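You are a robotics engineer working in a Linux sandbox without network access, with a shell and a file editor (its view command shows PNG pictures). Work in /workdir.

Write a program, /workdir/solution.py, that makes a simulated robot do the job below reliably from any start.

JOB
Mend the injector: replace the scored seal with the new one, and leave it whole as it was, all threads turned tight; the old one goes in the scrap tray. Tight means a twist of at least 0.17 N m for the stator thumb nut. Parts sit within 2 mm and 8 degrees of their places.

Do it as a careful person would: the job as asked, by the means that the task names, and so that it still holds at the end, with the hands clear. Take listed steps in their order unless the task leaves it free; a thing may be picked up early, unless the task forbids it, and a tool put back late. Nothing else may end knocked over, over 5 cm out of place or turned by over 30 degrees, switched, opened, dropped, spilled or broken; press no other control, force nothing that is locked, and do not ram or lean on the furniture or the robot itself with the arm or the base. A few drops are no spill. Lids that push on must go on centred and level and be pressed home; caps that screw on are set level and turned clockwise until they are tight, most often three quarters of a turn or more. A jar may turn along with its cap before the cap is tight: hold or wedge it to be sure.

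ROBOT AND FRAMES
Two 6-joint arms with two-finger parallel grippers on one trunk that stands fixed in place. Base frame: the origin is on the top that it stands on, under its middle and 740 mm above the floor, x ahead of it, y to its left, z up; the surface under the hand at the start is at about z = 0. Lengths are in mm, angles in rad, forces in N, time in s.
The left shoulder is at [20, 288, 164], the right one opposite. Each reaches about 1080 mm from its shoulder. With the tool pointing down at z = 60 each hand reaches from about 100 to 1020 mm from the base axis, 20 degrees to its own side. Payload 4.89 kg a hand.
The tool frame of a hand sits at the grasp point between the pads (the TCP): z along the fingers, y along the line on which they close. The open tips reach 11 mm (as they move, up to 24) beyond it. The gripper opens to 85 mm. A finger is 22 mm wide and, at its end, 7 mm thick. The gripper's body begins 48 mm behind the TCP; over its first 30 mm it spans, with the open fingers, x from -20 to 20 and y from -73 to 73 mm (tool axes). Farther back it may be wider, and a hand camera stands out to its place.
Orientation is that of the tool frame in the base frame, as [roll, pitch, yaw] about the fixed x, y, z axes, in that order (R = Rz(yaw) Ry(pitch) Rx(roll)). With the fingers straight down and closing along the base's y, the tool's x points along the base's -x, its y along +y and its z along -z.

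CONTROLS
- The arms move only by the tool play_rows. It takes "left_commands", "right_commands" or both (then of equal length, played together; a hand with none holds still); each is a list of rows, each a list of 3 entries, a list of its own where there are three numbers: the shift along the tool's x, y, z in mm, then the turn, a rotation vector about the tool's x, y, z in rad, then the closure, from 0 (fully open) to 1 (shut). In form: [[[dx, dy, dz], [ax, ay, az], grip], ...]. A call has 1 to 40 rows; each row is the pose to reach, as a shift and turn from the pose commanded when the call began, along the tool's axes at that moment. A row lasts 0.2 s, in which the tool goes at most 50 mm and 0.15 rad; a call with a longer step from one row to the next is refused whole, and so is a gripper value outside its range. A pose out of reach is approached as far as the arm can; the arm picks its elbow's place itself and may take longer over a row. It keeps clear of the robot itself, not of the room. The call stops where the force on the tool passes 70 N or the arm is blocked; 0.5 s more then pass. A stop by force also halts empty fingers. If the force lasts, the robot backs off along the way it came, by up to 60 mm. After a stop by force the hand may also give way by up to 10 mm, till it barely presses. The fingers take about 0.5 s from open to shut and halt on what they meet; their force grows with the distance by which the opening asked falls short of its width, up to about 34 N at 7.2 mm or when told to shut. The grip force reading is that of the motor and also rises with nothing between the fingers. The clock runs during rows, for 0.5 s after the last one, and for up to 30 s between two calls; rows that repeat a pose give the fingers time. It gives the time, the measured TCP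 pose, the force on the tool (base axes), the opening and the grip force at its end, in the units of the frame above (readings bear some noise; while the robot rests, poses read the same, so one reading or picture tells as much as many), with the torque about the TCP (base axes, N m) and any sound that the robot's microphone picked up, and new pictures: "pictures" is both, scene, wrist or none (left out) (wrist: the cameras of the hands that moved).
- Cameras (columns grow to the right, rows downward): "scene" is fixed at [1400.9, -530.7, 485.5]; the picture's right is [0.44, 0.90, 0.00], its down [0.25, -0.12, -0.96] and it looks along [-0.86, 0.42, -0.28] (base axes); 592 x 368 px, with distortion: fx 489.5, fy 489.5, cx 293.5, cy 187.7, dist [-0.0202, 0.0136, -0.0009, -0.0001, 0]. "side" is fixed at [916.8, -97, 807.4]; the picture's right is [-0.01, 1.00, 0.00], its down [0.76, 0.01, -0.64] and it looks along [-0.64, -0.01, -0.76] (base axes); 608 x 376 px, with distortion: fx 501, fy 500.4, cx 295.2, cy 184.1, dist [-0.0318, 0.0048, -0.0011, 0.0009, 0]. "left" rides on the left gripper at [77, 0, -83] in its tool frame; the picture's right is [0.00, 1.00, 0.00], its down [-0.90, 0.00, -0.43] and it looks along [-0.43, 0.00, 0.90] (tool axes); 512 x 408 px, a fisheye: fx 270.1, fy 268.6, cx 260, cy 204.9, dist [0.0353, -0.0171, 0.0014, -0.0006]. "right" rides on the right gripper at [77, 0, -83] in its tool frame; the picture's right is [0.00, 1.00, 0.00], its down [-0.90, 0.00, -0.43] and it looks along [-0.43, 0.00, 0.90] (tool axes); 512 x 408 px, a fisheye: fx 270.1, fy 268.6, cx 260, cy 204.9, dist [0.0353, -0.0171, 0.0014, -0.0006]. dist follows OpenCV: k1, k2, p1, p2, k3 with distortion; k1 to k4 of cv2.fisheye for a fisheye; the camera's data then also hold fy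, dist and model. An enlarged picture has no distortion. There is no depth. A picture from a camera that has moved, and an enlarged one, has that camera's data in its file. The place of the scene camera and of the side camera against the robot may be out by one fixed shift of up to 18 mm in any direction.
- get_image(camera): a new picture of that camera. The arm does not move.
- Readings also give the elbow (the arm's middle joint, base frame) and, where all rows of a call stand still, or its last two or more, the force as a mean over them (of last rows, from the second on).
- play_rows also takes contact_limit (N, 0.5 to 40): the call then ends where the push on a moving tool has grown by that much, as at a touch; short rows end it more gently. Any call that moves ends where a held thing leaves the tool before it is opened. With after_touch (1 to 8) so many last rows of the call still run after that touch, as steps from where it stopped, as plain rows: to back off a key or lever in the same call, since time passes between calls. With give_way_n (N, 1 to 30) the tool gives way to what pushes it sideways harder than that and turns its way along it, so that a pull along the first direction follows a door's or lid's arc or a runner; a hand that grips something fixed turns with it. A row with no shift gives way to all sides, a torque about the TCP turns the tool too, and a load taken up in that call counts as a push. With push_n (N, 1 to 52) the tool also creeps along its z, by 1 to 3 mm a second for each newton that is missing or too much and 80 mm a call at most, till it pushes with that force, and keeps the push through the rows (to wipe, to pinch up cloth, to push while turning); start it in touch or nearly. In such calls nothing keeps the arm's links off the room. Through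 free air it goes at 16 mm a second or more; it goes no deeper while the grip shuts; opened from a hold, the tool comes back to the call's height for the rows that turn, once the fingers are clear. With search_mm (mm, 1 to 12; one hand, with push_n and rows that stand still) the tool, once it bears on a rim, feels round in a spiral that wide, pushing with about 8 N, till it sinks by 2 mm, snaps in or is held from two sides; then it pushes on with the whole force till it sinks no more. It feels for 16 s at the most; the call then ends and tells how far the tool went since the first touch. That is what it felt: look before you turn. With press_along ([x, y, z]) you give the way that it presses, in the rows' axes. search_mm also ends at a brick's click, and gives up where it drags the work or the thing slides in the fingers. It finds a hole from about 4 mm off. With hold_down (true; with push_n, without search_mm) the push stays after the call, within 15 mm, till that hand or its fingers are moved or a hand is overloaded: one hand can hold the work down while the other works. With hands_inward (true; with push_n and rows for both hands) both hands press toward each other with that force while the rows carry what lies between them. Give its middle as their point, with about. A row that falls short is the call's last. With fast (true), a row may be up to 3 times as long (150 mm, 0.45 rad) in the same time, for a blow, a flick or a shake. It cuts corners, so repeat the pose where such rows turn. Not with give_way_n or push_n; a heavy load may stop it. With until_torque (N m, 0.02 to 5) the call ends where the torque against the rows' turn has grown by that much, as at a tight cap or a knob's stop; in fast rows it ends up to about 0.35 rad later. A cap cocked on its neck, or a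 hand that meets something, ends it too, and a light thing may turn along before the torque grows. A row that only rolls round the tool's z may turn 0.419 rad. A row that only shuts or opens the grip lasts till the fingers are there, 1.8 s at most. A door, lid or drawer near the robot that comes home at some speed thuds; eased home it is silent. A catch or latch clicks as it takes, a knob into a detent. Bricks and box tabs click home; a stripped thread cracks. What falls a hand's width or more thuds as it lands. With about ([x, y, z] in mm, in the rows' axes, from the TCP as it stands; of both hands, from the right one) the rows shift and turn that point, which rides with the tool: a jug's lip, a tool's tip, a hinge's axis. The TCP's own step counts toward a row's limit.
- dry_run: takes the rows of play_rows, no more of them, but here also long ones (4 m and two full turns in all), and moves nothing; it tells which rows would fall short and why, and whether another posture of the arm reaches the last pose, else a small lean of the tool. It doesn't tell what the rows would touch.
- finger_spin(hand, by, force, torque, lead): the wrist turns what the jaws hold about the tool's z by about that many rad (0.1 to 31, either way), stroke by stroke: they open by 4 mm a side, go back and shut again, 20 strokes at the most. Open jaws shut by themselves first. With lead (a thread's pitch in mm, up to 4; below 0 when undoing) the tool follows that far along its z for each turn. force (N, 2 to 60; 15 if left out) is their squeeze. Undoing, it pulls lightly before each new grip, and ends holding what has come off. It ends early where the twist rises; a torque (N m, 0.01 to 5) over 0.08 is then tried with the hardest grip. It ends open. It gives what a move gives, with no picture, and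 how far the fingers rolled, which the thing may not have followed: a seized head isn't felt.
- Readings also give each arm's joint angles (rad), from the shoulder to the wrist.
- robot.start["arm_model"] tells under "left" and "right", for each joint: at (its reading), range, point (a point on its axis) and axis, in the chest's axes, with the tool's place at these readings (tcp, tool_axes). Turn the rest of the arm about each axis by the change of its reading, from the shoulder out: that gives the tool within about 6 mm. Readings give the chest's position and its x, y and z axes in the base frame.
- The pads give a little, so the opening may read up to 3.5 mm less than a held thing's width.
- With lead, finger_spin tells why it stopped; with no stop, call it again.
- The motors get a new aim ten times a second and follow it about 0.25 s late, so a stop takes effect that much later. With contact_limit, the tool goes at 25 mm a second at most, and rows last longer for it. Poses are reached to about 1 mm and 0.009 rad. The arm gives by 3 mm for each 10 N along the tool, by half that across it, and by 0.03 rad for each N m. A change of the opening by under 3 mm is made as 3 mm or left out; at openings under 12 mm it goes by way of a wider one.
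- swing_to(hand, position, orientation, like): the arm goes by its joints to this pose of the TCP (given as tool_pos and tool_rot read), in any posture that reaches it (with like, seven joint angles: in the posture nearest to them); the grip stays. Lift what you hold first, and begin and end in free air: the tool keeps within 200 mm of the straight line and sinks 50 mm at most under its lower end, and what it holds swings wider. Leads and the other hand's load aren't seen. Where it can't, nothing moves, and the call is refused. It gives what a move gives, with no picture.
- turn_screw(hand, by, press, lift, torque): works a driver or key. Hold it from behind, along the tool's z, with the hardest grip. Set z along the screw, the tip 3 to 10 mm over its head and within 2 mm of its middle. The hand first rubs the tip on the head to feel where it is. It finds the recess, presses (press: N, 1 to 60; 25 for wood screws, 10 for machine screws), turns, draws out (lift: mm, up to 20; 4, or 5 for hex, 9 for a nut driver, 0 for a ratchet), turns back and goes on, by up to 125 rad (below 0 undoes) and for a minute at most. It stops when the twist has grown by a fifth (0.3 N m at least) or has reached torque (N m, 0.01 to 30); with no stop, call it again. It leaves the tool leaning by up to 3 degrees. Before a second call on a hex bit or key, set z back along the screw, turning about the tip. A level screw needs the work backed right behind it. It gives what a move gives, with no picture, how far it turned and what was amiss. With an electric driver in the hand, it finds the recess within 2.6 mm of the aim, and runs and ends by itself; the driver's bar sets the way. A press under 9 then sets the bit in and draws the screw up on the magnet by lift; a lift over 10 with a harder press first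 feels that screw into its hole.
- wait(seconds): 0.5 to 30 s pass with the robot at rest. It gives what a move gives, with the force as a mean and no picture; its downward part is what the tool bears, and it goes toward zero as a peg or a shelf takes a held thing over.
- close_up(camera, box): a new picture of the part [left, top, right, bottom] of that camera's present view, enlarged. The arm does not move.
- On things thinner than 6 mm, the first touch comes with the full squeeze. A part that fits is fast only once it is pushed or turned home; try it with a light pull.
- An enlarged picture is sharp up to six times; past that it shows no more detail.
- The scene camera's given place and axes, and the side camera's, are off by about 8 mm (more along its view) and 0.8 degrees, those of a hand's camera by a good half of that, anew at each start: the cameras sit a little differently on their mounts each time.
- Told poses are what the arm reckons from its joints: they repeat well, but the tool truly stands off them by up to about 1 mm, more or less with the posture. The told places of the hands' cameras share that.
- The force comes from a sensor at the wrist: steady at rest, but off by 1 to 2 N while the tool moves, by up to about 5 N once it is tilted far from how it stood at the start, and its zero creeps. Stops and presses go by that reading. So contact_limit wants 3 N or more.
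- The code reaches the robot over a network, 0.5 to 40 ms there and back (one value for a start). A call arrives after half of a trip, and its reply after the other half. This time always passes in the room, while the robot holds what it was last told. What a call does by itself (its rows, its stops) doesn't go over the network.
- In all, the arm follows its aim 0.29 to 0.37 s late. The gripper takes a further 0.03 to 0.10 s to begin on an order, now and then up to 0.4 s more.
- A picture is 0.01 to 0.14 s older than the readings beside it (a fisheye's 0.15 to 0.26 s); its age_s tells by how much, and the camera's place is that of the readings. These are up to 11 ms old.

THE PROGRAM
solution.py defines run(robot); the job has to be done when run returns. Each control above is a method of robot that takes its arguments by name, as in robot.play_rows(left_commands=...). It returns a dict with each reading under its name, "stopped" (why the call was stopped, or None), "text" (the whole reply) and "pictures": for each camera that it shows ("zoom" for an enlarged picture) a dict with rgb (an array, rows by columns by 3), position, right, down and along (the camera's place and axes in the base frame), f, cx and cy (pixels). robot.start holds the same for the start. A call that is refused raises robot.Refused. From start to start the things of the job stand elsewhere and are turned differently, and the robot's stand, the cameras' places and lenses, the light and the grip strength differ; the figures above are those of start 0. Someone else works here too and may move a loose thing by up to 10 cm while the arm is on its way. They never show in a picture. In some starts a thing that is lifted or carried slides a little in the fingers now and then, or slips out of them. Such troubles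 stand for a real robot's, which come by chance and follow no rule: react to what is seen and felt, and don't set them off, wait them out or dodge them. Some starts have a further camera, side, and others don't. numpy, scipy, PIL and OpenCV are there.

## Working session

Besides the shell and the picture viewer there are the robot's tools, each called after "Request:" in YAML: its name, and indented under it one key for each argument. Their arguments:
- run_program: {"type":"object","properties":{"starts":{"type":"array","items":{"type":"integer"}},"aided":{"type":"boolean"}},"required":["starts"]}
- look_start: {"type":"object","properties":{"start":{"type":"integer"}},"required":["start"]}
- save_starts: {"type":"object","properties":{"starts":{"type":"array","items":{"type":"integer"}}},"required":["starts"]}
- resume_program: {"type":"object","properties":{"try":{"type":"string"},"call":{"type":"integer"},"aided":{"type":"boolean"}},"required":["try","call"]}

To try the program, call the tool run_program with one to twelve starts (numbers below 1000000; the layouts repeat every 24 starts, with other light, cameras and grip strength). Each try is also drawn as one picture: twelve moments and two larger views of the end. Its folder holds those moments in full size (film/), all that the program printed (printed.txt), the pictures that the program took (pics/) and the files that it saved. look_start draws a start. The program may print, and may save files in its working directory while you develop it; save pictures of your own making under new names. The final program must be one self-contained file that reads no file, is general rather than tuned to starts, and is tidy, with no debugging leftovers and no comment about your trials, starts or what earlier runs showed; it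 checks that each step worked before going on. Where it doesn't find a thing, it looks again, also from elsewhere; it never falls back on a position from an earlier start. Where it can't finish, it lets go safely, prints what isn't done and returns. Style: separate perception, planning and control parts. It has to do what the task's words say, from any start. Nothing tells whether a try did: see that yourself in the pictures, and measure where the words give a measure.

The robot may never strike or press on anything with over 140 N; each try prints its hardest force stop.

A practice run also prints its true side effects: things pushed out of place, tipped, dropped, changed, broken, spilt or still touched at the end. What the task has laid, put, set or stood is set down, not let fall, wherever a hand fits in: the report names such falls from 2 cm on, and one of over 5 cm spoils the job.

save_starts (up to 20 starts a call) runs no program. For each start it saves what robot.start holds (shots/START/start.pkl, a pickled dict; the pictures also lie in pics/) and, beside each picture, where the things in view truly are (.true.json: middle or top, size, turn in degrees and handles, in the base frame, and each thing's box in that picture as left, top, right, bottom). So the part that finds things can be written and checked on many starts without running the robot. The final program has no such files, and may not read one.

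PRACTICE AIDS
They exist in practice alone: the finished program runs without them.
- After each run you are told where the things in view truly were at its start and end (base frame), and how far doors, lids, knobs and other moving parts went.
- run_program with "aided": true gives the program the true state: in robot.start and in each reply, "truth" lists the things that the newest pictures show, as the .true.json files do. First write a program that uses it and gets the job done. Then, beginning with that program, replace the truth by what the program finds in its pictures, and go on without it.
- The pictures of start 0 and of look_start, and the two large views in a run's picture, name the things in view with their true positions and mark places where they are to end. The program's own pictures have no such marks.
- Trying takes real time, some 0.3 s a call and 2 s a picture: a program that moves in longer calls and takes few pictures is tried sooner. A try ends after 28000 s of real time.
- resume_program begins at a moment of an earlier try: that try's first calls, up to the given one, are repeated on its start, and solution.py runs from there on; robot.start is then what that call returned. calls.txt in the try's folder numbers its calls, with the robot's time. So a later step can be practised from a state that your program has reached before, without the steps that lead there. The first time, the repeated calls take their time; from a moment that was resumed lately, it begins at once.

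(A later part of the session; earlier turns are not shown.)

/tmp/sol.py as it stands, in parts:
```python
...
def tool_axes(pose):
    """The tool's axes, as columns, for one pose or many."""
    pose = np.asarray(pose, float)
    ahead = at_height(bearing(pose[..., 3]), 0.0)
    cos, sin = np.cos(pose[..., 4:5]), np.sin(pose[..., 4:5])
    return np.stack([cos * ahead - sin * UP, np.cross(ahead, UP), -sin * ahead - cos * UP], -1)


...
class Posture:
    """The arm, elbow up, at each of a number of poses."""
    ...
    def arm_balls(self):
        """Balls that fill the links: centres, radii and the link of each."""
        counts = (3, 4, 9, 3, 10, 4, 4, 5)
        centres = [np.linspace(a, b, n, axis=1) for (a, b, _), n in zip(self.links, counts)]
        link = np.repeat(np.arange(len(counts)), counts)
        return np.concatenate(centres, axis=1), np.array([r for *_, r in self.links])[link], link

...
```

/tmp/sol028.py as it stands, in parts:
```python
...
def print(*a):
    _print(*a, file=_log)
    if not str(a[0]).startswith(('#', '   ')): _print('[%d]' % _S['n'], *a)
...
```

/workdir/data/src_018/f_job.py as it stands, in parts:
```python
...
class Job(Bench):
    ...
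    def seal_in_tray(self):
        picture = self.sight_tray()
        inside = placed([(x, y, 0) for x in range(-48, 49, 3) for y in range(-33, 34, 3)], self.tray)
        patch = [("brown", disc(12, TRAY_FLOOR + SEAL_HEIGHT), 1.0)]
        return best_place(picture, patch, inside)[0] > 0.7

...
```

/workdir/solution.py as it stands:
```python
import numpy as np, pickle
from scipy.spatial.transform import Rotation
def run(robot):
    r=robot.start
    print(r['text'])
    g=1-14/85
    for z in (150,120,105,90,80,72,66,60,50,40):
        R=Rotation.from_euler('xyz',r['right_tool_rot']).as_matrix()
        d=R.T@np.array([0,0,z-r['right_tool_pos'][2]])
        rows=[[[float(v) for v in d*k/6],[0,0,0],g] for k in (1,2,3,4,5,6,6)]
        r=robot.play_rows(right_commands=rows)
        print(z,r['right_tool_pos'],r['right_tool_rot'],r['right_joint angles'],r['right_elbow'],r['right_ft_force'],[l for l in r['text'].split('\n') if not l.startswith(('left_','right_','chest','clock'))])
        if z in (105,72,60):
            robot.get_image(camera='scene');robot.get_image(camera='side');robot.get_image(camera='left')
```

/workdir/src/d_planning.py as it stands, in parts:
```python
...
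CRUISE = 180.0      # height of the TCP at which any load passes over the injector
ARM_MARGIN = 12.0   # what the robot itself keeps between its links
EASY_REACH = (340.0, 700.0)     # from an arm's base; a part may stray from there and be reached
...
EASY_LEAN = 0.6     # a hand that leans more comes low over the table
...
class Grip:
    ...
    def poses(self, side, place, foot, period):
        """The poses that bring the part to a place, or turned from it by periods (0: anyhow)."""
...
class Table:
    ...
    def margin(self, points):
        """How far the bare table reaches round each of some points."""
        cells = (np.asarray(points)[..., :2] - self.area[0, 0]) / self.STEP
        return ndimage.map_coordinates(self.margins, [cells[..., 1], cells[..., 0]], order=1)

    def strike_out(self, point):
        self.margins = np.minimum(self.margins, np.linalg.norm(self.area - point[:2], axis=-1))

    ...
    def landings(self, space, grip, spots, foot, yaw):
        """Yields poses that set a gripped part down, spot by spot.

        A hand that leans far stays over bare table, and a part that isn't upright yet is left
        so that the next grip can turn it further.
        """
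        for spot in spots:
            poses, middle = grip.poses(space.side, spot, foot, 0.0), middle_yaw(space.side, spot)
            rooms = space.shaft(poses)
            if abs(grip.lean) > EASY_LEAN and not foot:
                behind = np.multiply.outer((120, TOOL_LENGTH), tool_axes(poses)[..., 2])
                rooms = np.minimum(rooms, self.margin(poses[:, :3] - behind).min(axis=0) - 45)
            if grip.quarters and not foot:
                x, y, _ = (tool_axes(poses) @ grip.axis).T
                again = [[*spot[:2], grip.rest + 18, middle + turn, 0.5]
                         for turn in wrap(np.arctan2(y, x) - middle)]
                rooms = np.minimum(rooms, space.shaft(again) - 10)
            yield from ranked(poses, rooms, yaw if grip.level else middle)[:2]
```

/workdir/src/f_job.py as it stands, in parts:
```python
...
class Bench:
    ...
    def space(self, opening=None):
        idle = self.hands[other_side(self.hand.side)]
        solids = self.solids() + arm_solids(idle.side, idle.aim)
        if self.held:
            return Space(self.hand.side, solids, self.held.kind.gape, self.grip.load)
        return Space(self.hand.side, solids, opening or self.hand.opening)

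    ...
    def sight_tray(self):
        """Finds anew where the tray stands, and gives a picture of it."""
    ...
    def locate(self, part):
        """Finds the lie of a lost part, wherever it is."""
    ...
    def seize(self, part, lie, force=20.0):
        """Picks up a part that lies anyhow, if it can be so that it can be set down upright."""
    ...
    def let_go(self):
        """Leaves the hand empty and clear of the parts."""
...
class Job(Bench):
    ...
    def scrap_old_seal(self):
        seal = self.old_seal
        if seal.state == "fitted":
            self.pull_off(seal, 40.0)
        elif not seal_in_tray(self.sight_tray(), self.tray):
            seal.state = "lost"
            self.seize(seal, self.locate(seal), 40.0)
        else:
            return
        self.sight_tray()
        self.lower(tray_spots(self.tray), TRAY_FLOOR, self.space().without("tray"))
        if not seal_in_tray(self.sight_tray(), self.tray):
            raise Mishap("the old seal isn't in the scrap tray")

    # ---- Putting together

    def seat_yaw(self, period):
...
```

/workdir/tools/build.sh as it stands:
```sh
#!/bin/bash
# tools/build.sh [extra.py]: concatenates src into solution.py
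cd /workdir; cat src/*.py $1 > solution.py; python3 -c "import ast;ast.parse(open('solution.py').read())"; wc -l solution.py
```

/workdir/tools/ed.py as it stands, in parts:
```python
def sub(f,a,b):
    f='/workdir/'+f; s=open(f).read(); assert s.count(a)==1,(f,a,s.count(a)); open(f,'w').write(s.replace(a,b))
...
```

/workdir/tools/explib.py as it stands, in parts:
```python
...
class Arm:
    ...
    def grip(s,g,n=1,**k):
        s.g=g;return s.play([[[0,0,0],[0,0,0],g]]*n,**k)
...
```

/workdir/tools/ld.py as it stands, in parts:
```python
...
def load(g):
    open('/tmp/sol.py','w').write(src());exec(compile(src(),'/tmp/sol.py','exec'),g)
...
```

View /tmp/v.png

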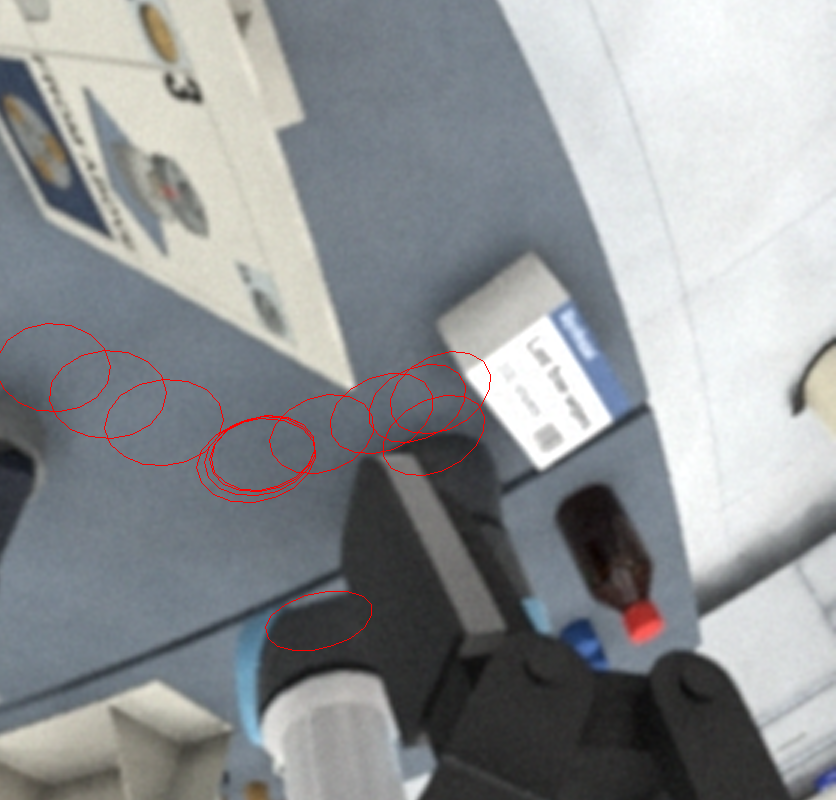

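```bash
cd /workdir && python3 - <<'E'
import json,glob,collections
D=collections.defaultdict(set)
for f in sorted(glob.glob('/workdir/shots/*/pics/*.true.json')):
    s=int(f.split('/')[3])
    d=json.load(open(f))
    for t in (d if isinstance(d,list) else d.get('things',d)):
        if 'centre' in t and t['name'] not in ('new seal','valve stator','stator thumb nut','leaflet','scrap tray','injector body','scored seal'):
            D[(t['name'],tuple(t['size']))].add((s,int(t['centre'][0]),int(t['centre'][1])))
for k,v in D.items(): print(k,sorted(v))
E
cat tools/mc2; sed -n 1,200p tools/mc.py
```

```text
('lint free wipes box', (160.0, 100.0, 70.0)) [(2, 568, -569), (8, 727, -484), (14, 646, -602), (20, 714, -529), (21, 696, -542)]
('chemical jar', (52.0, 52.0, 85.0)) [(14, 501, -894), (23, 822, -630)]
('amber bottle', (50.0, 50.0, 100.0)) [(2, 549, 281), (19, 709, 308), (20, 624, 316)]
#!/bin/bash
cd /workdir; export OMP_NUM_THREADS=1 OPENBLAS_NUM_THREADS=1
python3 tools/mc.py "range(24,48,2)" $1 $2 > /tmp/mc_a.txt 2>&1 & python3 tools/mc.py "range(25,48,2)" $1 $2 > /tmp/mc_b.txt 2>&1; wait
"offline Monte-Carlo of the planning: kinematic hand, true places instead of pictures. mc.py layouts what n"
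import sys,time,copy,collections;sys.path.insert(0,'/workdir/tools')
from ld import *;load(globals())
pl=lambda t:np.array([*t.get('centre',t.get('top'))[:2],np.radians(t['yaw'])])
_Hand=Hand
class Hand(_Hand):
    def __init__(s,robot,side):
        h=_Hand(robot,side);s.side,s.aim,s.aim_axes,s.opening,s.mount,s.shot,s.w=side,h.aim,h.aim_axes,85.,np.zeros(6),robot.pics[side],85.
    pose=property(lambda s:s.aim.copy());axes=property(lambda s:s.aim_axes);width=property(lambda s:s.w);holds=True
    def _play(s,rows,**k): return None
    def jaws(s,o): s.opening=o;s.w=o+10
    def feel(s,h,f,step=2): s.aim[2]=h+(5 if f==4 else 0);return False
    def can_reach(s,c): return True
    def wide_view(s): return Picture(s.shot)
class R: pass
class J(Job):
    def check_grip(s): return True
    def let_go(s): pass
    def sight_injector(s,yaw=None): s.look_at('injector',s.injector,JIG_TOP,100,yaw)
    def sight_tray(s): s.travel(viewing_poses(s.space(),at_height(s.tray,TRAY_TOP),s.hand.aim[3],name='tray'))
    def sight(s,p): s.look_at(p.name,p.place,p.kind.height,30)
    def calibrate_camera(s): s.hand.mount=np.ones(6)*1e-6; s.hand.jaws(42); s.sight_injector()
    def examine(s,part,near):
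        if np.linalg.norm(near[:2]-s.true.centre[:2])>45: return None
        list(s.views_around(near));s.n+=1;return s.true
    def search(s,*a): yield np.r_[s.true.centre[:2],0.]
    def release(s,state):
        k=s.held.kind;l=s.grip.lie(s.hand.pose);s.true=at_rest(k,l);Job.release(s,state)
Hand.close_view=lambda *a:None
def base(n):
    p,t,l,st=survey(n);r=R();r.start=dict(st,pictures=p);r.pics=p;j=J(r);j.survey();j.injector=pl(t['valve stator']);j.tray=pl(t['scrap']);j.new_seal.place=pl(t['new seal'])
    for h in j.hands.values(): h.shot=None
    j.calibrate_camera();return j
def strip(j,k):
    for p in j.parts[:k]:
        j.sight_injector();p.place=j.seat_of(p)
        if p.kind is NUT:
            lo,hi=j.strokes_at(p);j.close_on(p,[np.r_[p.place[:2],126.5,hi,0]],24);j.take(p);j.withdraw()
        else: j.pull_off(p,20)
        if p is j.old_seal: j.sight_tray();j.lower(tray_spots(j.tray),TRAY_FLOOR,j.space().without('tray'))
        else: j.set_aside()
def sample(j,part,c,lo,hi,rng):
    part.state='lost';sp=Space('left',j.solids()+[post('b',b,80,100) for b in ARM_BASE.values()])
    for _ in range(1000):
        q=c[:2]+rng.uniform(lo,hi)*bearing(rng.uniform(0,TURN))
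        if sp.distance(at_height(q,3.))>part.kind.radius+(6 if part.kind is NUT else 2) and q[0]>-60: return q
if __name__=='__main__':
  tot=collections.Counter()
  for n in eval(sys.argv[1]):
    j0=base(n);rng=np.random.default_rng(n);j1=copy.deepcopy(j0,{id(k):k for k in(NUT,STATOR,NEW_SEAL,OLD_SEAL)});strip(j1,5)
    for what in sys.argv[2].split(','):
      for i in range(int(sys.argv[3])):
        j=copy.deepcopy(j0 if what=='drop' else j1,{id(k):k for k in(NUT,STATOR,NEW_SEAL,OLD_SEAL)});j.n=0
        for p,k in zip(j.parts,(NUT,NUT,NUT,STATOR,OLD_SEAL,NEW_SEAL)): p.kind=k
        part={'seal':j.new_seal,'flip':j.new_seal,'stator':j.stator}.get(what) or j.nuts[i%3]
        if what=='drop': part.place=j.seat_of(part)
        q=sample(j,part,part.place,*{'drop':(60,180),'flip':(0,60)}.get(what,(40,100)),rng)
        quarters={'flip':2,'nut':i%2,'drop':(1,1,2,0)[i%4]}.get(what,0)
        j.true=Lie(at_height(q,part.kind.rests[quarters]),rng.uniform(0,6),(UP,at_height(bearing(rng.uniform(0,TURN)),0.),-UP)[quarters]);t0=time.process_time();first=j.true
        try:
            j.retrieve(part);j.attempt(j.pick,(part,));j.sight_injector();[j.strokes_at(x) for x in j.nuts];tot[what,'ok']+=1;tot[what,'looks']+=j.n
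        except Mishap as e:
            import traceback;tot[what,'bad']+=1
            print(n,j.hand.side,what,first.centre.round(),first.axis.round(1),j.n,str(e)[:22],'<'.join(f.name for f in traceback.extract_tb(e.__traceback__)[::-1][1:4]),'%.0fs'%(time.process_time()-t0),flush=True)
  print(sorted(tot.items()))
```

```bash
cd /workdir; sed -n 1,60p src/b_perception.py; sed -n 228,242p src/b_perception.py; sed -n 130,286p src/c_measure.py
```

```text
# ======================================================================================
# Perception
# ======================================================================================

WORK_CENTRE, WORK_HALF = (240.0, 0.0), 560.0
NEIGHBOURS = np.array([d for d in itertools.product((-1.0, 0.0, 1.0), repeat=3) if any(d)])
DIRECTIONS = NEIGHBOURS / np.linalg.norm(NEIGHBOURS, axis=1, keepdims=True)


class Picture:
    """A picture with its camera. Its colours are taken relative to the table's.

    mount corrects the camera's told place (3 shifts in mm, 3 turns in mrad, in its own axes);
    table is the table's colour in this camera, and is taken from the picture if left out.
    """

    def __init__(self, shot, mount=np.zeros(6), table=None):
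        self.shot = shot
        self.set_mount(mount)
        rgb = cv2.GaussianBlur(shot["rgb"].astype(np.float32), (0, 0), 0.8)
        log = np.log(rgb + 6)
        colour = np.dstack([log[..., 0] - log[..., 2], log[..., 0] - log[..., 1], log.mean(2)])
        self.table = self._table_colour(colour) if table is None else table
        warm, red, light = np.moveaxis(colour - self.table, -1, 0)
        hue = red / np.maximum(warm, 0.1)
        yellow = cv2.GaussianBlur(warm - 2 * red, (0, 0), 1.2)
        planes = {
            "bright": (rgb[..., 0] + 1) / 256,
            "light": log[..., 0],
            "relief": np.clip(25 * (log - cv2.GaussianBlur(log, (0, 0), 3))[..., 0], -1, 1),
            "warm": warm,
            "table": (np.abs(warm) < 0.085) & (np.abs(yellow) < 0.04) & (light > -0.75),
            "blue": (warm < -0.17) & (yellow < 0.05),
            "grey": (warm > 0.07) & (warm < 0.3) & (yellow < 0.025) & (light > -0.3),
            "cream": (warm > 0.13) & (warm < 0.42) & (yellow > 0.03) & (light > -0.6),
            "tan": (warm > 0.42) & (warm < 1.0) & (hue > 0.27) & (hue < 0.42),
            "yellowish": (warm > 0.3) & (yellow > 0.06),
            "brass": (warm > 0.8) & (hue < 0.3),
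            "brown": (warm > 0.42) & (hue > 0.42) & (hue < 0.65),
            "red": (warm > 0.5) & (hue > 0.7)}
        self.planes = {name: plane.astype(np.float32) for name, plane in planes.items()}

    def set_mount(self, mount):
        told = np.stack([self.shot[name] for name in ("right", "down", "along")], axis=1)
        self.position = self.shot["position"] + told @ mount[:3]
        self.axes = told @ Rotation.from_rotvec(mount[3:] / 1000).as_matrix()

    def _table_colour(self, colour):
        """The table is the bluest colour that covers much of the work area."""
        seen = self.read(colour, at_height(grid(WORK_CENTRE, 280, 8), 0.0)).reshape(-1, 3)
        seen = seen[seen[:, 2] > 4.0]
        levels = np.arange(-0.5, 0.2, 0.01)
        counts = np.array([np.sum(np.abs(seen[:, 0] - level) < 0.03) for level in levels])
        level = levels[np.argmax(counts > 0.3 * counts.max())]
        for _ in range(5):
            table = np.median(seen[np.abs(seen[:, 0] - level) < 0.05], axis=0)
            level = table[0]
        return table

    def project(self, points):
    pixels, place = max(results, key=lambda result: result[0])
    return place if pixels > 1500 else None


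def seal_in_tray(picture, tray):
    """Whether the old seal is seen on the tray's floor."""
    floor = [(x, y, TRAY_FLOOR + SEAL_HEIGHT) for x in range(-56, 57) for y in range(-40, 41)]
    return picture.read("brown", placed(floor, tray)).sum() > SEAL_RADIUS * SEAL_HEIGHT / 2


def bare_table(pictures, points):
    """Which points of the table's plane are seen to be bare table."""
    return np.max([p.read("table", at_height(points, 0.0)) for p in pictures], axis=0) > 0.5



def across(axis):
    """Two unit vectors square to an axis, as rows."""
    return np.linalg.svd(axis[None])[2][1:]


def silhouette(picture, shape, centre, axis):
    """The mask of a shape: cylinders (radius, from, to) along an axis through a centre."""
    rim = ring((0.0, 0.0), 1.0, 20) @ across(axis)
    mask = np.zeros(picture.shot["rgb"].shape[:2], np.uint8)
    for radius, *ends in shape:
        pixels = picture.project(np.vstack([centre + end * axis + radius * rim for end in ends]))
        cv2.fillConvexPoly(mask, cv2.convexHull((8 * pixels).astype(np.int32)), 1, shift=3)
    return mask


def patches_of(picture, colour):
    """The mask of a colour, with its dull fringes and without specks, slits and holes."""
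    mask = picture.planes[colour]
    fringes = picture.planes["yellowish"] * (cv2.blur(mask, (31, 31)) > 0.05)
    mask = cv2.blur(np.maximum(mask, fringes), (5, 5)) > 0.5
    return ndimage.binary_fill_holes(ndimage.binary_closing(mask, iterations=5))


def find_blob(views, near, reach):
    """The point over a patch of the bench that lies best inside all masks, or None.

    views are pairs of a picture and a mask in it.
    """
    points = np.array([at_height(grid(near, reach, 3), z) for z in range(4, 140, 3)])
    inside = np.min([picture.read(cv2.blur(mask.astype(np.float32), (65, 65)), points)
                     for picture, mask in views], axis=0)
    return points.reshape(-1, 3)[inside.argmax()] if inside.max() > 0.15 else None


def fit_shape(views, shape, centre):
    """The centre and axis at which a shape best covers the masks, and the share of overlap."""
    size = max(np.hypot(radius, end) for radius, *ends in shape for end in ends)
    views = [(picture, (mask & picture.covered_by([centre], [size + 12])).astype(np.uint8))
             for picture, mask in views]

    def overlap(point):
        axis = point[3:] / np.linalg.norm(point[3:])
        masks = [(silhouette(picture, shape, point[:3], axis), mask) for picture, mask in views]
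        return np.mean([cv2.countNonZero(a & b) / (cv2.countNonZero(a | b) + 1) for a, b in masks])

    middle = np.average([sum(ends) / 2 for _, *ends in shape], weights=[r * r for r, *_ in shape])
    seeds = sorted((np.r_[centre - middle * axis, axis] for axis in DIRECTIONS), key=overlap)
    moves = np.vstack([np.eye(6), -np.eye(6)]) * [2, 2, 3, 0.25, 0.25, 0.25]
    fit, point = max((climb(overlap, seed, moves) for seed in seeds[-5:]), key=lambda peak: peak[0])
    return point[:3], point[3:] / np.linalg.norm(point[3:]), fit


# ---- Parts

class Kind:
    """A kind of part: cylinders (radius, top) one over the other, gripped by the uppermost.

    Its centre is the middle of that cylinder. In its usual grip the TCP is at the height hold
    over its foot, and off its axis by a shift that lets the fingers pass the studs.
    """

    def __init__(self, cylinders, hold, shift, colour, marks, look=None):
        self.cylinders, self.hold, self.shift = cylinders, hold, shift
        self.colour, self.marks = colour, marks
        radii, tops = zip(*cylinders)
        bottoms = (0.0, *tops[:-1])
        self.radius, self.height, self.width = max(radii), tops[-1], 2 * radii[-1]
        self.gape, self.centre = self.width + 10, (bottoms[-1] + tops[-1]) / 2
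        self.shape = [(radius, bottom - self.centre, top - self.centre)
                      for radius, bottom, top in zip(radii, bottoms, tops)]
        self.look = look or small_thing_look(colour, self.radius, 0.7 * self.height)
        # The centre's height when it rests upright, on its side and upside down.
        self.rests = (self.centre, self.radius, self.height - self.centre)


NUT = Kind([(STEM_RADIUS, STEM_HEIGHT), (NUT_RADIUS, NUT_HEIGHT)], 42.5, 0.0, "brass", BORE_MARKS)
STATOR = Kind([(BODY_RADIUS, FLANGE_HEIGHT), (BOSS_RADIUS, STATOR_HEIGHT)], 48.0, 2.5, "grey",
              STATOR_MARKS, STATOR_LOOK)
NEW_SEAL = Kind([(SEAL_RADIUS, SEAL_HEIGHT)], 24.4, 2.5, "tan", GROOVE_MARKS)
OLD_SEAL = Kind([(SEAL_RADIUS, SEAL_HEIGHT)], 24.4, 2.5, "brown", SCORE_MARKS)

# How a part lies that may be tipped; the axis points to its top.
Lie = namedtuple("Lie", "centre angle axis")


def lie_of(kind, fix):
    """The lie of a part whose top is at a fix."""
    top, axes = frame_of(fix)
    return Lie(top - kind.rests[2] * axes[:, 2], fix[2], axes[:, 2])


def at_rest(kind, lie):
    """The nearest way for a part to rest on the table, if it lies close to one."""
    tip = np.arccos(np.clip(lie.axis[2], -1, 1)) / (TURN / 4)
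    quarters, doubt = round(tip), 0.12 if kind is NUT else 0.3
    if abs(tip - quarters) > doubt or lie.centre[2] > kind.rests[quarters] + 3:
        return lie
    level = at_height(bearing(np.arctan2(lie.axis[1], lie.axis[0])), 0.0)
    return Lie(at_height(lie.centre, kind.rests[quarters]), lie.angle, (UP, level, -UP)[quarters])


def triangulate(pictures, marks, guess, height):
    """The fix of marks near a guess, from the pictures that show them; None if none does."""
    fixes, planes, gaps, point = [], [], [], at_height(guess, height)
    for picture in pictures:
        fix, fit = measure(picture, marks, guess, height, 8, free=True)
        if fit > 0.7:
            origin, _ = frame_of(fix)
            fixes.append(fix)
            planes.append(across(origin - picture.position))
            gaps.append(planes[-1] @ (origin - point))
    if not fixes:
        return None
    x, y, z = point + np.linalg.lstsq(np.vstack(planes), np.concatenate(gaps), rcond=0.05)[0]
    return np.r_[x, y, fixes[0][2], z, np.mean(fixes, axis=0)[4:]]


def stator_lie(pictures, near):
    """The stator's lie from the first picture that shows its ports near a place, or None."""
    for picture in pictures:
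        for top in np.linspace(STATOR_HEIGHT, STUD_TOP + STATOR_HEIGHT, 6):
            fix, fit = measure(picture, STATOR.marks, near, top, 44, free=True)
            if fit > 0.6:
                return lie_of(STATOR, fix)
    return None


def small_part_lie(pictures, near, kind, nuts, last_axis):
    """The lie of a nut or seal near a place, or None.

    nuts are the centres of other nuts, which it isn't to be mistaken for. A seal on its edge is
    taken to face as it last did, and either face of the old seal counts as its top.
    """
    views = []
    for picture in pictures:
        others = picture.covered_by(nuts, [NUT_RADIUS + 4] * len(nuts))
        views.append((picture, patches_of(picture, kind.colour) & ~others))
        blob = find_blob(views, near, 45)
        if blob is None:
            return None
    centre, axis, fit = fit_shape(views, kind.shape, blob)
    if fit < 0.7:
        return None
    if abs(axis[2]) < 0.8:
        axis = axis if kind is NUT or axis @ last_axis > 0 else -axis
        return at_rest(kind, Lie(centre, near[2], axis))
    axis *= np.sign(axis[2])
    if kind is OLD_SEAL:
        return at_rest(kind, Lie(centre, near[2], axis))
    x, y, top = centre + kind.rests[2] * axis
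    fix = triangulate([picture for picture, _ in views], kind.marks, np.r_[x, y, near[2]], top)
    if fix is None or abs(fix[3] - top) > 8:
        return at_rest(kind, Lie(centre, near[2], -axis))
    return lie_of(kind, fix)
```

```bash
cd /workdir && cp -r src data/src_032 && python3 - <<'E'
import sys;sys.path.insert(0,'/workdir/tools')
from ed import *
sub('src/d_planning.py','''            if abs(grip.lean) > EASY_LEAN and not foot:
                behind = np.multiply.outer((120, TOOL_LENGTH), tool_axes(poses)[..., 2])
                rooms = np.minimum(rooms, self.margin(poses[:, :3] - behind).min(axis=0) - 45)
''','''            if abs(grip.lean) > EASY_LEAN and not foot:
                rooms = np.minimum(rooms, self.margin_under(Posture(space.side, poses)))
''')
sub('src/d_planning.py','''    def strike_out(self, point):
''','''    def margin_under(self, posture):
        """How far the bare table reaches round those links of an arm that hang low."""
        centres, radii, link = posture.arm_balls()
        low = (link > 2) & (centres[..., 2] - radii < CLUTTER_TOP)
        return np.where(low, self.margin(centres) - radii - 8, np.inf).min(axis=1)

    def strike_out(self, point):
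''')
sub('src/d_planning.py','''ARM_MARGIN = 12.0 ''','''CLUTTER_TOP = 115.0     # what else stands on the table is lower than this
ARM_MARGIN = 12.0 ''')
sub('src/d_planning.py','''        A hand that leans far stays over bare table, and''','''        An arm whose hand leans far stays over bare table, and''')
sub('src/f_job.py','''        elif not seal_in_tray(self.sight_tray(), self.tray):
            seal.state = "lost"
            self.seize(seal, self.locate(seal), 40.0)
        else:
            return
        self.sight_tray()
''','''        else:
            seal.state = "lost"
            try:
                self.seize(seal, self.locate(seal), 40.0)
            except Mishap:
                self.let_go()
                if seal_in_tray(self.sight_tray(), self.tray):
                    return print("The old seal is left as it lies in the scrap tray.")
                raise
        self.sight_tray()
''')
E
grep -n "An arm whose" -A3 src/d_planning.py; sed -n 5,10p src/d_planning.py; time tools/mc2 seal,drop,nut,flip,stator 3; cat /tmp/mc_?.txt
```

```text
401:        An arm whose hand leans far stays over bare table, and a part that isn't upright yet is left
402-        so that the next grip can turn it further.
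403-        """
404-        for spot in spots:
AMPLE = 25.0        # more clearance than this is no better
CRUISE = 180.0      # height of the TCP at which any load passes over the injector
CLUTTER_TOP = 115.0     # what else stands on the table is lower than this
ARM_MARGIN = 12.0   # what the robot itself keeps between its links
EASY_REACH = (340.0, 700.0)     # from an arm's base; a part may stray from there and be reached

Trying again: there is no free way for the hand.
Trying again: there is no free way for the hand.
Trying again: there is no free way for the hand.
Trying again: there is no free way for the hand.
Trying again: there is no free way for the hand.
Trying again: there is no free way for the hand.
[(('drop', 'looks'), 92), (('drop', 'ok'), 36), (('flip', 'looks'), 108), (('flip', 'ok'), 36), (('nut', 'looks'), 50), (('nut', 'ok'), 36), (('seal', 'looks'), 36), (('seal', 'ok'), 36), (('stator', 'looks'), 36), (('stator', 'ok'), 36)]
Trying again: there is no free way for the hand.
Trying again: there is no free way for the hand.
Trying again: there is no free way for the hand.
Trying again: there is no free way for the hand.
33 left drop [148. 319.  12.] [-0.8  0.6  0. ] 0 the second nut isn't t retrieve<<module> 1s
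Trying again: there is no free way for the hand.
Trying again: there is no free way for the hand.
Trying again: there is no free way for the hand.
Trying again: there is no free way for the hand.
Trying again: there is no free way for the hand.
Trying again: there is no free way for the hand.
[(('drop', 'bad'), 1), (('drop', 'looks'), 93), (('drop', 'ok'), 35), (('flip', 'looks'), 108), (('flip', 'ok'), 36), (('nut', 'looks'), 52), (('nut', 'ok'), 36), (('seal', 'looks'), 36), (('seal', 'ok'), 36), (('stator', 'looks'), 36), (('stator', 'ok'), 36)]
real	7m50.162s
user	13m20.724s
sys	1m20.989s
```

```bash
cd /workdir && tail -1 runs/032_start43/solution.py | cut -c1-1500
```

```text
_FAULTS = [([316.0, 225.5, 395.6, 653.3, -281.8, 271.8], [('withdraw<pick<fit_nut', 2, 170, 0, 0.05)]), ([466.4, 398.3, 371.4, 554.2, -86.7, 349.4], [('travel<lower<set_aside<remove_nut', 1, 0), ('lower<set_aside<remove_stator', 1, 80)]), ([421.1, 582.5, 381.2, 467.4, 82.5, 327.8], [('travel<lower<set_aside<remove_nut', 2, 0), ('withdraw<pick<fit_new', 1, 100)]), ([560.2, 27.7, 370.1, 487.2, -518.0, 358.8], [('mate<fit_nut', 1, 160), ('travel<sight_tray<scrap', 1, 0)]), ([520.3, 209.9, 358.3, 533.4, -173.8, 347.8], [('withdraw<remove_nut', 2, 170), ('mate<fit_stator', 1, 165)])]
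```

```bash
cd /workdir && python3 tools/faults.py '{43:[nutway(2),newpick(100)],45:[oldway()],26:[olddown(110)],35:[olddown(90,0,0.1)],28:[nutway(1)],38:[nutway(3),olddown(150,0,0.05)]}' && python3 tools/lint.py
```

```text
2101 solution.py
unused globals []
unused members []
unknown members {'STEP'}
```

Request:
run_program:
  starts: [43,45,26,35,28,38,85,86,87,88,89,90]

```text
start 43: the program ran to its end; ended at 434 s after 174 calls; force stops 0; side effects: iv nut is still touched; picture: runs/034_start43/film.png
truly, at the start (base frame, mm): new seal middle [8.0, 194.0, 4.0], turned 31.0 degrees; valve stator middle [164.0, 184.0, 81.0], turned -123.0 degrees; stator thumb nut middle [189.0, 168.0, 99.0], turned -123.0 degrees; stator thumb nut middle [165.0, 214.0, 99.0], turned -123.0 degrees; stator thumb nut middle [137.0, 170.0, 99.0], turned -123.0 degrees; scrap top [275.0, 374.0, 4.0], turned -123.0 degrees; leaflet middle [445.0, 89.0, 133.0], turned -137.0 degrees; amber bottle middle [709.0, 308.0, 50.0], turned -132.0 degrees; injector body middle [164.0, 184.0, 49.0], turned -123.0 degrees
truly, at the end (base frame, mm): new seal middle [8.0, 194.0, 4.0], turned 31.0 degrees; valve stator middle [164.0, 184.0, 81.0], turned -123.0 degrees; stator thumb nut middle [300.0, 241.0, 15.0], turned 59.0 degrees; stator thumb nut middle [160.0, 60.0, 22.0], turned -27.0 degrees; stator thumb nut middle [137.0, 170.0, 99.0], turned -123.0 degrees; scrap top [275.0, 374.0, 4.0], turned -123.0 degrees; injector body middle [164.0, 184.0, 49.0], turned -123.0 degrees; leaflet middle [445.0, 89.0, 133.0], turned -137.0 degrees; scrap tray middle [275.0, 374.0, 13.0], turned -123.0 degrees
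[77] FAULT ['travel<lower<set_aside<remove_nut', 0, 0] move<travel<lower<set_aside<remove_nut
[78] Trying again: the right hand didn't get there: injected: the held thing left the tool.
[137] Trying again: stopped in row 15 (right hand): the arm was blocked (forearm on something outside); the commanded pose is now the measured one.
[143] Trying again: stopped in row 14 (right hand): the arm was blocked (forearm on something outside); the commanded pose is now the measured one.
[149] Trying again: stopped in row 14 (right hand): the arm was blocked (forearm on something outside); the commanded pose is now the measured one.
[150] Trying again: stopped in row 3 (right hand): the arm was blocked (forearm on something outside); the commanded pose is now the measured one.
[156] Trying again: stopped in row 14 (right hand): the arm was blocked (forearm on something outside); the commanded pose is now the measured one.
[162] Trying again: stopped in row 14 (right hand): the arm was blocked (forearm on something outside); the commanded pose is now the measured one.
[168] Giving up: stopped in row 14 (right hand): the arm was blocked (forearm on something outside); the commanded pose is now the measured one. Not done: take off the second nut; take off the third nut; take off the stator; put the old seal in the scrap tray; fit the new seal; put the stator back; screw the first nut tight; screw the second nut tight; screw the third nut tight.
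[174] The hand isn't clear: stopped in row 15 (right hand): the arm was blocked (forearm on something outside); the commanded pose is now the measured one.
[174] real 578 cpu 20

start 45: the program ran to its end; ended at 960 s after 478 calls; force stops 0; side effects: iv worn was dropped, not set down; picture: runs/034_start45/film.png
truly, at the start (base frame, mm): new seal middle [260.0, -291.0, 4.0], turned 0.0 degrees; valve stator middle [267.0, -130.0, 81.0], turned -85.0 degrees; stator thumb nut middle [296.0, -127.0, 99.0], turned -85.0 degrees; stator thumb nut middle [249.0, -105.0, 99.0], turned -85.0 degrees; stator thumb nut middle [254.0, -157.0, 99.0], turned -85.0 degrees; scrap top [237.0, 88.0, 4.0], turned -85.0 degrees; leaflet middle [547.0, -219.0, 133.0], turned -99.0 degrees; lint free wipes box middle [696.0, -542.0, 35.0], turned -78.0 degrees; amber bottle middle [619.0, 304.0, 50.0], turned -94.0 degrees
truly, at the end (base frame, mm): new seal middle [267.0, -130.0, 71.0], turned -85.0 degrees; valve stator middle [267.0, -130.0, 81.0], turned -85.0 degrees; stator thumb nut middle [297.0, -127.0, 99.0], turned 73.0 degrees; stator thumb nut middle [249.0, -105.0, 99.0], turned 79.0 degrees; stator thumb nut middle [254.0, -157.0, 99.0], turned 67.0 degrees; scored seal middle [255.0, 136.0, 20.0], turned -121.0 degrees; scrap top [237.0, 88.0, 4.0], turned -85.0 degrees; injector body middle [267.0, -129.0, 49.0], turned -85.0 degrees; leaflet middle [547.0, -219.0, 133.0], turned -99.0 degrees; scrap tray middle [237.0, 88.0, 13.0], turned -85.0 degrees
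[141] FAULT ['travel<sight_tray<scrap', 0, 0] move<travel<sight_tray<scrap_old_seal
[142] Trying again: the left hand didn't get there: injected: the held thing left the tool.
[267] The old seal is left as it lies in the scrap tray.
[474] The injector is mended, and the old seal is in the scrap tray.
[478] real 1324 cpu 16

start 26: the program ran to its end; ended at 923 s after 430 calls; force stops 0; side effects: none; picture: runs/034_start26/film.png
truly, at the start (base frame, mm): new seal middle [156.0, -247.0, 4.0], turned 120.0 degrees; valve stator middle [168.0, -128.0, 81.0], turned -89.0 degrees; stator thumb nut middle [198.0, -127.0, 99.0], turned -89.0 degrees; stator thumb nut middle [153.0, -102.0, 99.0], turned -89.0 degrees; stator thumb nut middle [154.0, -154.0, 99.0], turned -89.0 degrees; scrap top [154.0, 92.0, 4.0], turned -89.0 degrees; lint free wipes box middle [568.0, -569.0, 35.0], turned -82.0 degrees; leaflet middle [397.0, -215.0, 133.0], turned -83.0 degrees; amber bottle middle [564.0, -854.0, 88.0], turned -8.0 degrees; chemical jar middle [435.0, -867.0, 43.0], turned 8.0 degrees
truly, at the end (base frame, mm): new seal middle [168.0, -128.0, 71.0], turned 150.0 degrees; valve stator middle [167.0, -127.0, 81.0], turned -90.0 degrees; stator thumb nut middle [198.0, -127.0, 99.0], turned 67.0 degrees; stator thumb nut middle [152.0, -102.0, 99.0], turned 58.0 degrees; stator thumb nut middle [153.0, -154.0, 99.0], turned 67.0 degrees; scored seal middle [149.0, 92.0, 8.0], turned -79.0 degrees; scrap top [154.0, 92.0, 4.0], turned -89.0 degrees; injector body middle [168.0, -128.0, 49.0], turned -89.0 degrees; leaflet middle [397.0, -215.0, 133.0], turned -83.0 degrees; scrap tray middle [154.0, 92.0, 13.0], turned -89.0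 degrees
[145] FAULT ['lower<scrap', 0, 110] move<lower<scrap_old_seal
[146] Trying again: the left hand didn't get there: injected: the held thing left the tool.
[234] Trying again: the stator isn't between the fingers.
[426] The injector is mended, and the old seal is in the scrap tray.
[430] real 1338 cpu 31

start 35: the program ran to its end; ended at 872 s after 400 calls; force stops 0; side effects: none; picture: runs/034_start35/film.png
truly, at the start (base frame, mm): new seal middle [145.0, 48.0, 4.0], turned 121.0 degrees; valve stator middle [174.0, 180.0, 81.0], turned -124.0 degrees; stator thumb nut middle [199.0, 163.0, 99.0], turned -124.0 degrees; stator thumb nut middle [176.0, 209.0, 99.0], turned -124.0 degrees; stator thumb nut middle [147.0, 167.0, 99.0], turned -124.0 degrees; scrap top [290.0, 367.0, 4.0], turned -124.0 degrees; leaflet middle [443.0, 125.0, 133.0], turned -114.0 degrees; amber bottle middle [722.0, 289.0, 50.0], turned -133.0 degrees
truly, at the end (base frame, mm): new seal middle [174.0, 179.0, 71.0], turned 116.0 degrees; valve stator middle [174.0, 180.0, 81.0], turned -125.0 degrees; stator thumb nut middle [199.0, 163.0, 99.0], turned 30.0 degrees; stator thumb nut middle [176.0, 209.0, 99.0], turned 25.0 degrees; stator thumb nut middle [147.0, 167.0, 99.0], turned 30.0 degrees; scored seal middle [290.0, 370.0, 8.0], turned 118.0 degrees; scrap top [290.0, 367.0, 4.0], turned -124.0 degrees; injector body middle [174.0, 179.0, 49.0], turned -124.0 degrees; leaflet middle [443.0, 125.0, 133.0], turned -114.0 degrees; scrap tray middle [290.0, 367.0, 13.0], turned -124.0 degrees
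[145] FAULT ['lower<scrap', 0, 90, 0, 0.1] move<lower<scrap_old_seal
[146] Trying again: the right hand didn't get there: injected: the held thing left the tool.
[396] The injector is mended, and the old seal is in the scrap tray.
[400] real 1247 cpu 17

start 28: the program ran to its end; ended at 822 s after 385 calls; force stops 0; side effects: none; picture: runs/034_start28/film.png
truly, at the start (base frame, mm): new seal middle [178.0, 211.0, 4.0], turned -123.0 degrees; valve stator middle [85.0, 135.0, 81.0], turned 96.0 degrees; stator thumb nut middle [55.0, 132.0, 99.0], turned 96.0 degrees; stator thumb nut middle [103.0, 111.0, 99.0], turned 96.0 degrees; stator thumb nut middle [97.0, 163.0, 99.0], turned 96.0 degrees; scrap top [118.0, -82.0, 4.0], turned 96.0 degrees
truly, at the end (base frame, mm): new seal middle [85.0, 135.0, 71.0], turned -143.0 degrees; valve stator middle [84.0, 135.0, 81.0], turned 96.0 degrees; stator thumb nut middle [55.0, 132.0, 99.0], turned -102.0 degrees; stator thumb nut middle [102.0, 111.0, 99.0], turned -111.0 degrees; stator thumb nut middle [97.0, 163.0, 99.0], turned -109.0 degrees; scored seal middle [118.0, -78.0, 8.0], turned 82.0 degrees; scrap top [118.0, -82.0, 4.0], turned 96.0 degrees; injector body middle [85.0, 135.0, 49.0], turned 96.0 degrees; leaflet middle [-190.0, 222.0, 133.0], turned 94.0 degrees; scrap tray middle [118.0, -82.0, 13.0], turned 96.0 degrees
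[49] FAULT ['travel<lower<set_aside<remove_nut', 0, 0] move<travel<lower<set_aside<remove_nut
[50] Trying again: the right hand didn't get there: injected: the held thing left the tool.
[381] The injector is mended, and the old seal is in the scrap tray.
[385] real 1195 cpu 14

start 38: the program ran to its end; ended at 1070 s after 523 calls; force stops 0; side effects: iv worn was dropped, not set down; picture: runs/034_start38/film.png
truly, at the start (base frame, mm): new seal middle [234.0, -304.0, 4.0], turned -135.0 degrees; valve stator middle [265.0, -145.0, 81.0], turned -91.0 degrees; stator thumb nut middle [295.0, -145.0, 99.0], turned -91.0 degrees; stator thumb nut middle [251.0, -118.0, 99.0], turned -91.0 degrees; stator thumb nut middle [250.0, -170.0, 99.0], turned -91.0 degrees; scrap top [259.0, 76.0, 4.0], turned -91.0 degrees; lint free wipes box middle [646.0, -602.0, 35.0], turned -84.0 degrees; leaflet middle [548.0, -273.0, 133.0], turned -98.0 degrees; amber bottle middle [631.0, -887.0, 88.0], turned -10.0 degrees; amber bottle middle [663.0, 248.0, 50.0], turned -100.0 degrees; injector body middle [265.0, -145.0, 49.0], turned -91.0 degrees; chemical jar middle [501.0, -894.0, 43.0], turned 6.0 degrees
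truly, at the end (base frame, mm): new seal middle [265.0, -145.0, 71.0], turned -91.0 degrees; valve stator middle [264.0, -145.0, 81.0], turned -91.0 degrees; stator thumb nut middle [295.0, -145.0, 99.0], turned 76.0 degrees; stator thumb nut middle [250.0, -118.0, 99.0], turned 44.0 degrees; stator thumb nut middle [249.0, -170.0, 99.0], turned 30.0 degrees; scored seal middle [258.0, 82.0, 8.0], turned -36.0 degrees; scrap top [259.0, 76.0, 4.0], turned -91.0 degrees; injector body middle [265.0, -144.0, 49.0], turned -91.0 degrees; leaflet middle [548.0, -273.0, 133.0], turned -98.0 degrees; scrap tray middle [259.0, 76.0, 13.0], turned -91.0 degrees
[108] FAULT ['travel<lower<set_aside<remove_nut', 0, 0] move<travel<lower<set_aside<remove_nut
[109] Trying again: the left hand didn't get there: injected: the held thing left the tool.
[212] FAULT ['lower<scrap', 0, 150, 0, 0.05] move<lower<scrap_old_seal
[213] Trying again: the left hand didn't get there: injected: the held thing left the tool.
[375] Trying again: the second nut isn't between the fingers.
[519] The injector is mended, and the old seal is in the scrap tray.
[523] real 1479 cpu 27

start 85: the program ran to its end; ended at 858 s after 392 calls; force stops 0; side effects: none; picture: runs/034_start85/film.png
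truly, at the start (base frame, mm): new seal middle [75.0, 120.0, 4.0], turned -106.0 degrees; valve stator middle [156.0, 50.0, 81.0], turned 56.0 degrees; stator thumb nut middle [131.0, 67.0, 99.0], turned 56.0 degrees; stator thumb nut middle [154.0, 20.0, 99.0], turned 56.0 degrees; stator thumb nut middle [183.0, 63.0, 99.0], turned 56.0 degrees; scrap top [41.0, -138.0, 4.0], turned 56.0 degrees; leaflet middle [911.0, 488.0, 133.0], turned 146.0 degrees
truly, at the end (base frame, mm): new seal middle [156.0, 50.0, 71.0], turned -64.0 degrees; valve stator middle [156.0, 50.0, 81.0], turned 56.0 degrees; stator thumb nut middle [131.0, 67.0, 99.0], turned -157.0 degrees; stator thumb nut middle [154.0, 20.0, 99.0], turned -153.0 degrees; stator thumb nut middle [183.0, 63.0, 99.0], turned -143.0 degrees; scored seal middle [46.0, -136.0, 8.0], turned 63.0 degrees; scrap top [41.0, -138.0, 4.0], turned 56.0 degrees; injector body middle [156.0, 50.0, 49.0], turned 56.0 degrees; scrap tray middle [41.0, -138.0, 13.0], turned 56.0 degrees; leaflet middle [-143.0, 108.0, 133.0], turned 60.0 degrees
[287] Trying again: the second nut has slid in the fingers.
[388] The injector is mended, and the old seal is in the scrap tray.
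[392] real 1295 cpu 15

start 86: the program ran to its end; ended at 841 s after 392 calls; force stops 0; side effects: none; picture: runs/034_start86/film.png
truly, at the start (base frame, mm): new seal middle [234.0, -304.0, 4.0], turned -135.0 degrees; valve stator middle [265.0, -145.0, 81.0], turned -91.0 degrees; stator thumb nut middle [295.0, -145.0, 99.0], turned -91.0 degrees; stator thumb nut middle [251.0, -118.0, 99.0], turned -91.0 degrees; stator thumb nut middle [250.0, -170.0, 99.0], turned -91.0 degrees; scrap top [259.0, 76.0, 4.0], turned -91.0 degrees; lint free wipes box middle [646.0, -602.0, 35.0], turned -84.0 degrees; leaflet middle [548.0, -273.0, 133.0], turned -98.0 degrees
truly, at the end (base frame, mm): new seal middle [265.0, -145.0, 71.0], turned 149.0 degrees; valve stator middle [264.0, -145.0, 81.0], turned -91.0 degrees; stator thumb nut middle [295.0, -145.0, 99.0], turned 74.0 degrees; stator thumb nut middle [250.0, -118.0, 99.0], turned 80.0 degrees; stator thumb nut middle [249.0, -170.0, 99.0], turned 86.0 degrees; scored seal middle [256.0, 72.0, 8.0], turned -92.0 degrees; scrap top [259.0, 76.0, 4.0], turned -91.0 degrees; injector body middle [265.0, -144.0, 49.0], turned -91.0 degrees; leaflet middle [548.0, -273.0, 133.0], turned -98.0 degrees; scrap tray middle [259.0, 76.0, 13.0], turned -91.0 degrees
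[212] Trying again: the stator isn't between the fingers.
[388] The injector is mended, and the old seal is in the scrap tray.
[392] real 1245 cpu 15

start 87: the program ran to its end; ended at 807 s after 372 calls; force stops 0; side effects: none; picture: runs/034_start87/film.png
truly, at the start (base frame, mm): new seal middle [171.0, 306.0, 4.0], turned -156.0 degrees; valve stator middle [138.0, 63.0, 81.0], turned 86.0 degrees; stator thumb nut middle [108.0, 65.0, 99.0], turned 86.0 degrees; stator thumb nut middle [151.0, 36.0, 99.0], turned 86.0 degrees; stator thumb nut middle [155.0, 88.0, 99.0], turned 86.0 degrees; scrap top [132.0, -157.0, 4.0], turned 86.0 degrees; leaflet middle [575.0, 819.0, 133.0], turned 176.0 degrees
truly, at the end (base frame, mm): new seal middle [138.0, 63.0, 71.0], turned -154.0 degrees; valve stator middle [138.0, 62.0, 81.0], turned 86.0 degrees; stator thumb nut middle [108.0, 65.0, 99.0], turned -131.0 degrees; stator thumb nut middle [151.0, 36.0, 99.0], turned -105.0 degrees; stator thumb nut middle [155.0, 88.0, 99.0], turned -109.0 degrees; scored seal middle [136.0, -155.0, 8.0], turned -45.0 degrees; scrap top [132.0, -157.0, 4.0], turned 86.0 degrees; injector body middle [138.0, 63.0, 49.0], turned 86.0 degrees; scrap tray middle [132.0, -157.0, 13.0], turned 86.0 degrees; leaflet middle [-189.0, -34.0, 133.0], turned 81.0 degrees
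[368] The injector is mended, and the old seal is in the scrap tray.
[372] real 1207 cpu 13

start 88: the program ran to its end; ended at 832 s after 375 calls; force stops 0; side effects: none; picture: runs/034_start88/film.png
truly, at the start (base frame, mm): new seal middle [97.0, 190.0, 4.0], turned -131.0 degrees; valve stator middle [136.0, 45.0, 81.0], turned 89.0 degrees; stator thumb nut middle [106.0, 45.0, 99.0], turned 89.0 degrees; stator thumb nut middle [151.0, 19.0, 99.0], turned 89.0 degrees; stator thumb nut middle [152.0, 71.0, 99.0], turned 89.0 degrees; scrap top [144.0, -175.0, 4.0], turned 89.0 degrees
truly, at the end (base frame, mm): new seal middle [136.0, 45.0, 71.0], turned -150.0 degrees; valve stator middle [135.0, 45.0, 81.0], turned 89.0 degrees; stator thumb nut middle [106.0, 45.0, 99.0], turned -127.0 degrees; stator thumb nut middle [151.0, 18.0, 99.0], turned -117.0 degrees; stator thumb nut middle [151.0, 70.0, 99.0], turned -112.0 degrees; scored seal middle [145.0, -170.0, 8.0], turned -48.0 degrees; scrap top [144.0, -175.0, 4.0], turned 89.0 degrees; injector body middle [136.0, 45.0, 49.0], turned 89.0 degrees; leaflet middle [-160.0, 141.0, 133.0], turned 88.0 degrees; scrap tray middle [144.0, -175.0, 13.0], turned 89.0 degrees
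[371] The injector is mended, and the old seal is in the scrap tray.
[375] real 1299 cpu 14

start 89: the program ran to its end; ended at 818 s after 369 calls; force stops 0; side effects: none; picture: runs/034_start89/film.png
truly, at the start (base frame, mm): new seal middle [359.0, -243.0, 4.0], turned 135.0 degrees; valve stator middle [245.0, -137.0, 81.0], turned -58.0 degrees; stator thumb nut middle [271.0, -121.0, 99.0], turned -58.0 degrees; stator thumb nut middle [219.0, -123.0, 99.0], turned -58.0 degrees; stator thumb nut middle [246.0, -167.0, 99.0], turned -58.0 degrees; scrap top [119.0, 44.0, 4.0], turned -58.0 degrees; leaflet middle [551.0, -17.0, 133.0], turned -68.0 degrees
truly, at the end (base frame, mm): new seal middle [245.0, -137.0, 71.0], turned -177.0 degrees; valve stator middle [245.0, -138.0, 81.0], turned -57.0 degrees; stator thumb nut middle [270.0, -121.0, 99.0], turned 106.0 degrees; stator thumb nut middle [218.0, -123.0, 99.0], turned 115.0 degrees; stator thumb nut middle [246.0, -167.0, 99.0], turned 94.0 degrees; scored seal middle [124.0, 44.0, 8.0], turned 133.0 degrees; scrap top [119.0, 44.0, 4.0], turned -58.0 degrees; injector body middle [245.0, -137.0, 49.0], turned -57.0 degrees; scrap tray middle [119.0, 44.0, 13.0], turned -58.0 degrees; leaflet middle [551.0, -17.0, 133.0], turned -68.0 degrees
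[365] The injector is mended, and the old seal is in the scrap tray.
[369] real 1281 cpu 13

start 90: the program ran to its end; ended at 812 s after 385 calls; force stops 0; side effects: none; picture: runs/034_start90/film.png
truly, at the start (base frame, mm): new seal middle [210.0, 168.0, 4.0], turned 124.0 degrees; valve stator middle [156.0, 20.0, 81.0], turned 80.0 degrees; stator thumb nut middle [126.0, 25.0, 99.0], turned 80.0 degrees; stator thumb nut middle [166.0, -8.0, 99.0], turned 80.0 degrees; stator thumb nut middle [175.0, 43.0, 99.0], turned 80.0 degrees; scrap top [129.0, -198.0, 4.0], turned 80.0 degrees
truly, at the end (base frame, mm): new seal middle [155.0, 20.0, 71.0], turned 81.0 degrees; valve stator middle [156.0, 21.0, 81.0], turned 81.0 degrees; stator thumb nut middle [126.0, 25.0, 99.0], turned -141.0 degrees; stator thumb nut middle [166.0, -8.0, 99.0], turned -124.0 degrees; stator thumb nut middle [175.0, 43.0, 99.0], turned -121.0 degrees; scored seal middle [132.0, -199.0, 8.0], turned -52.0 degrees; scrap top [129.0, -198.0, 4.0], turned 80.0 degrees; injector body middle [156.0, 20.0, 49.0], turned 81.0 degrees; scrap tray middle [129.0, -198.0, 13.0], turned 80.0 degrees; leaflet middle [-173.0, 44.0, 133.0], turned 85.0 degrees
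[381] The injector is mended, and the old seal is in the scrap tray.
[385] real 1168 cpu 14
```

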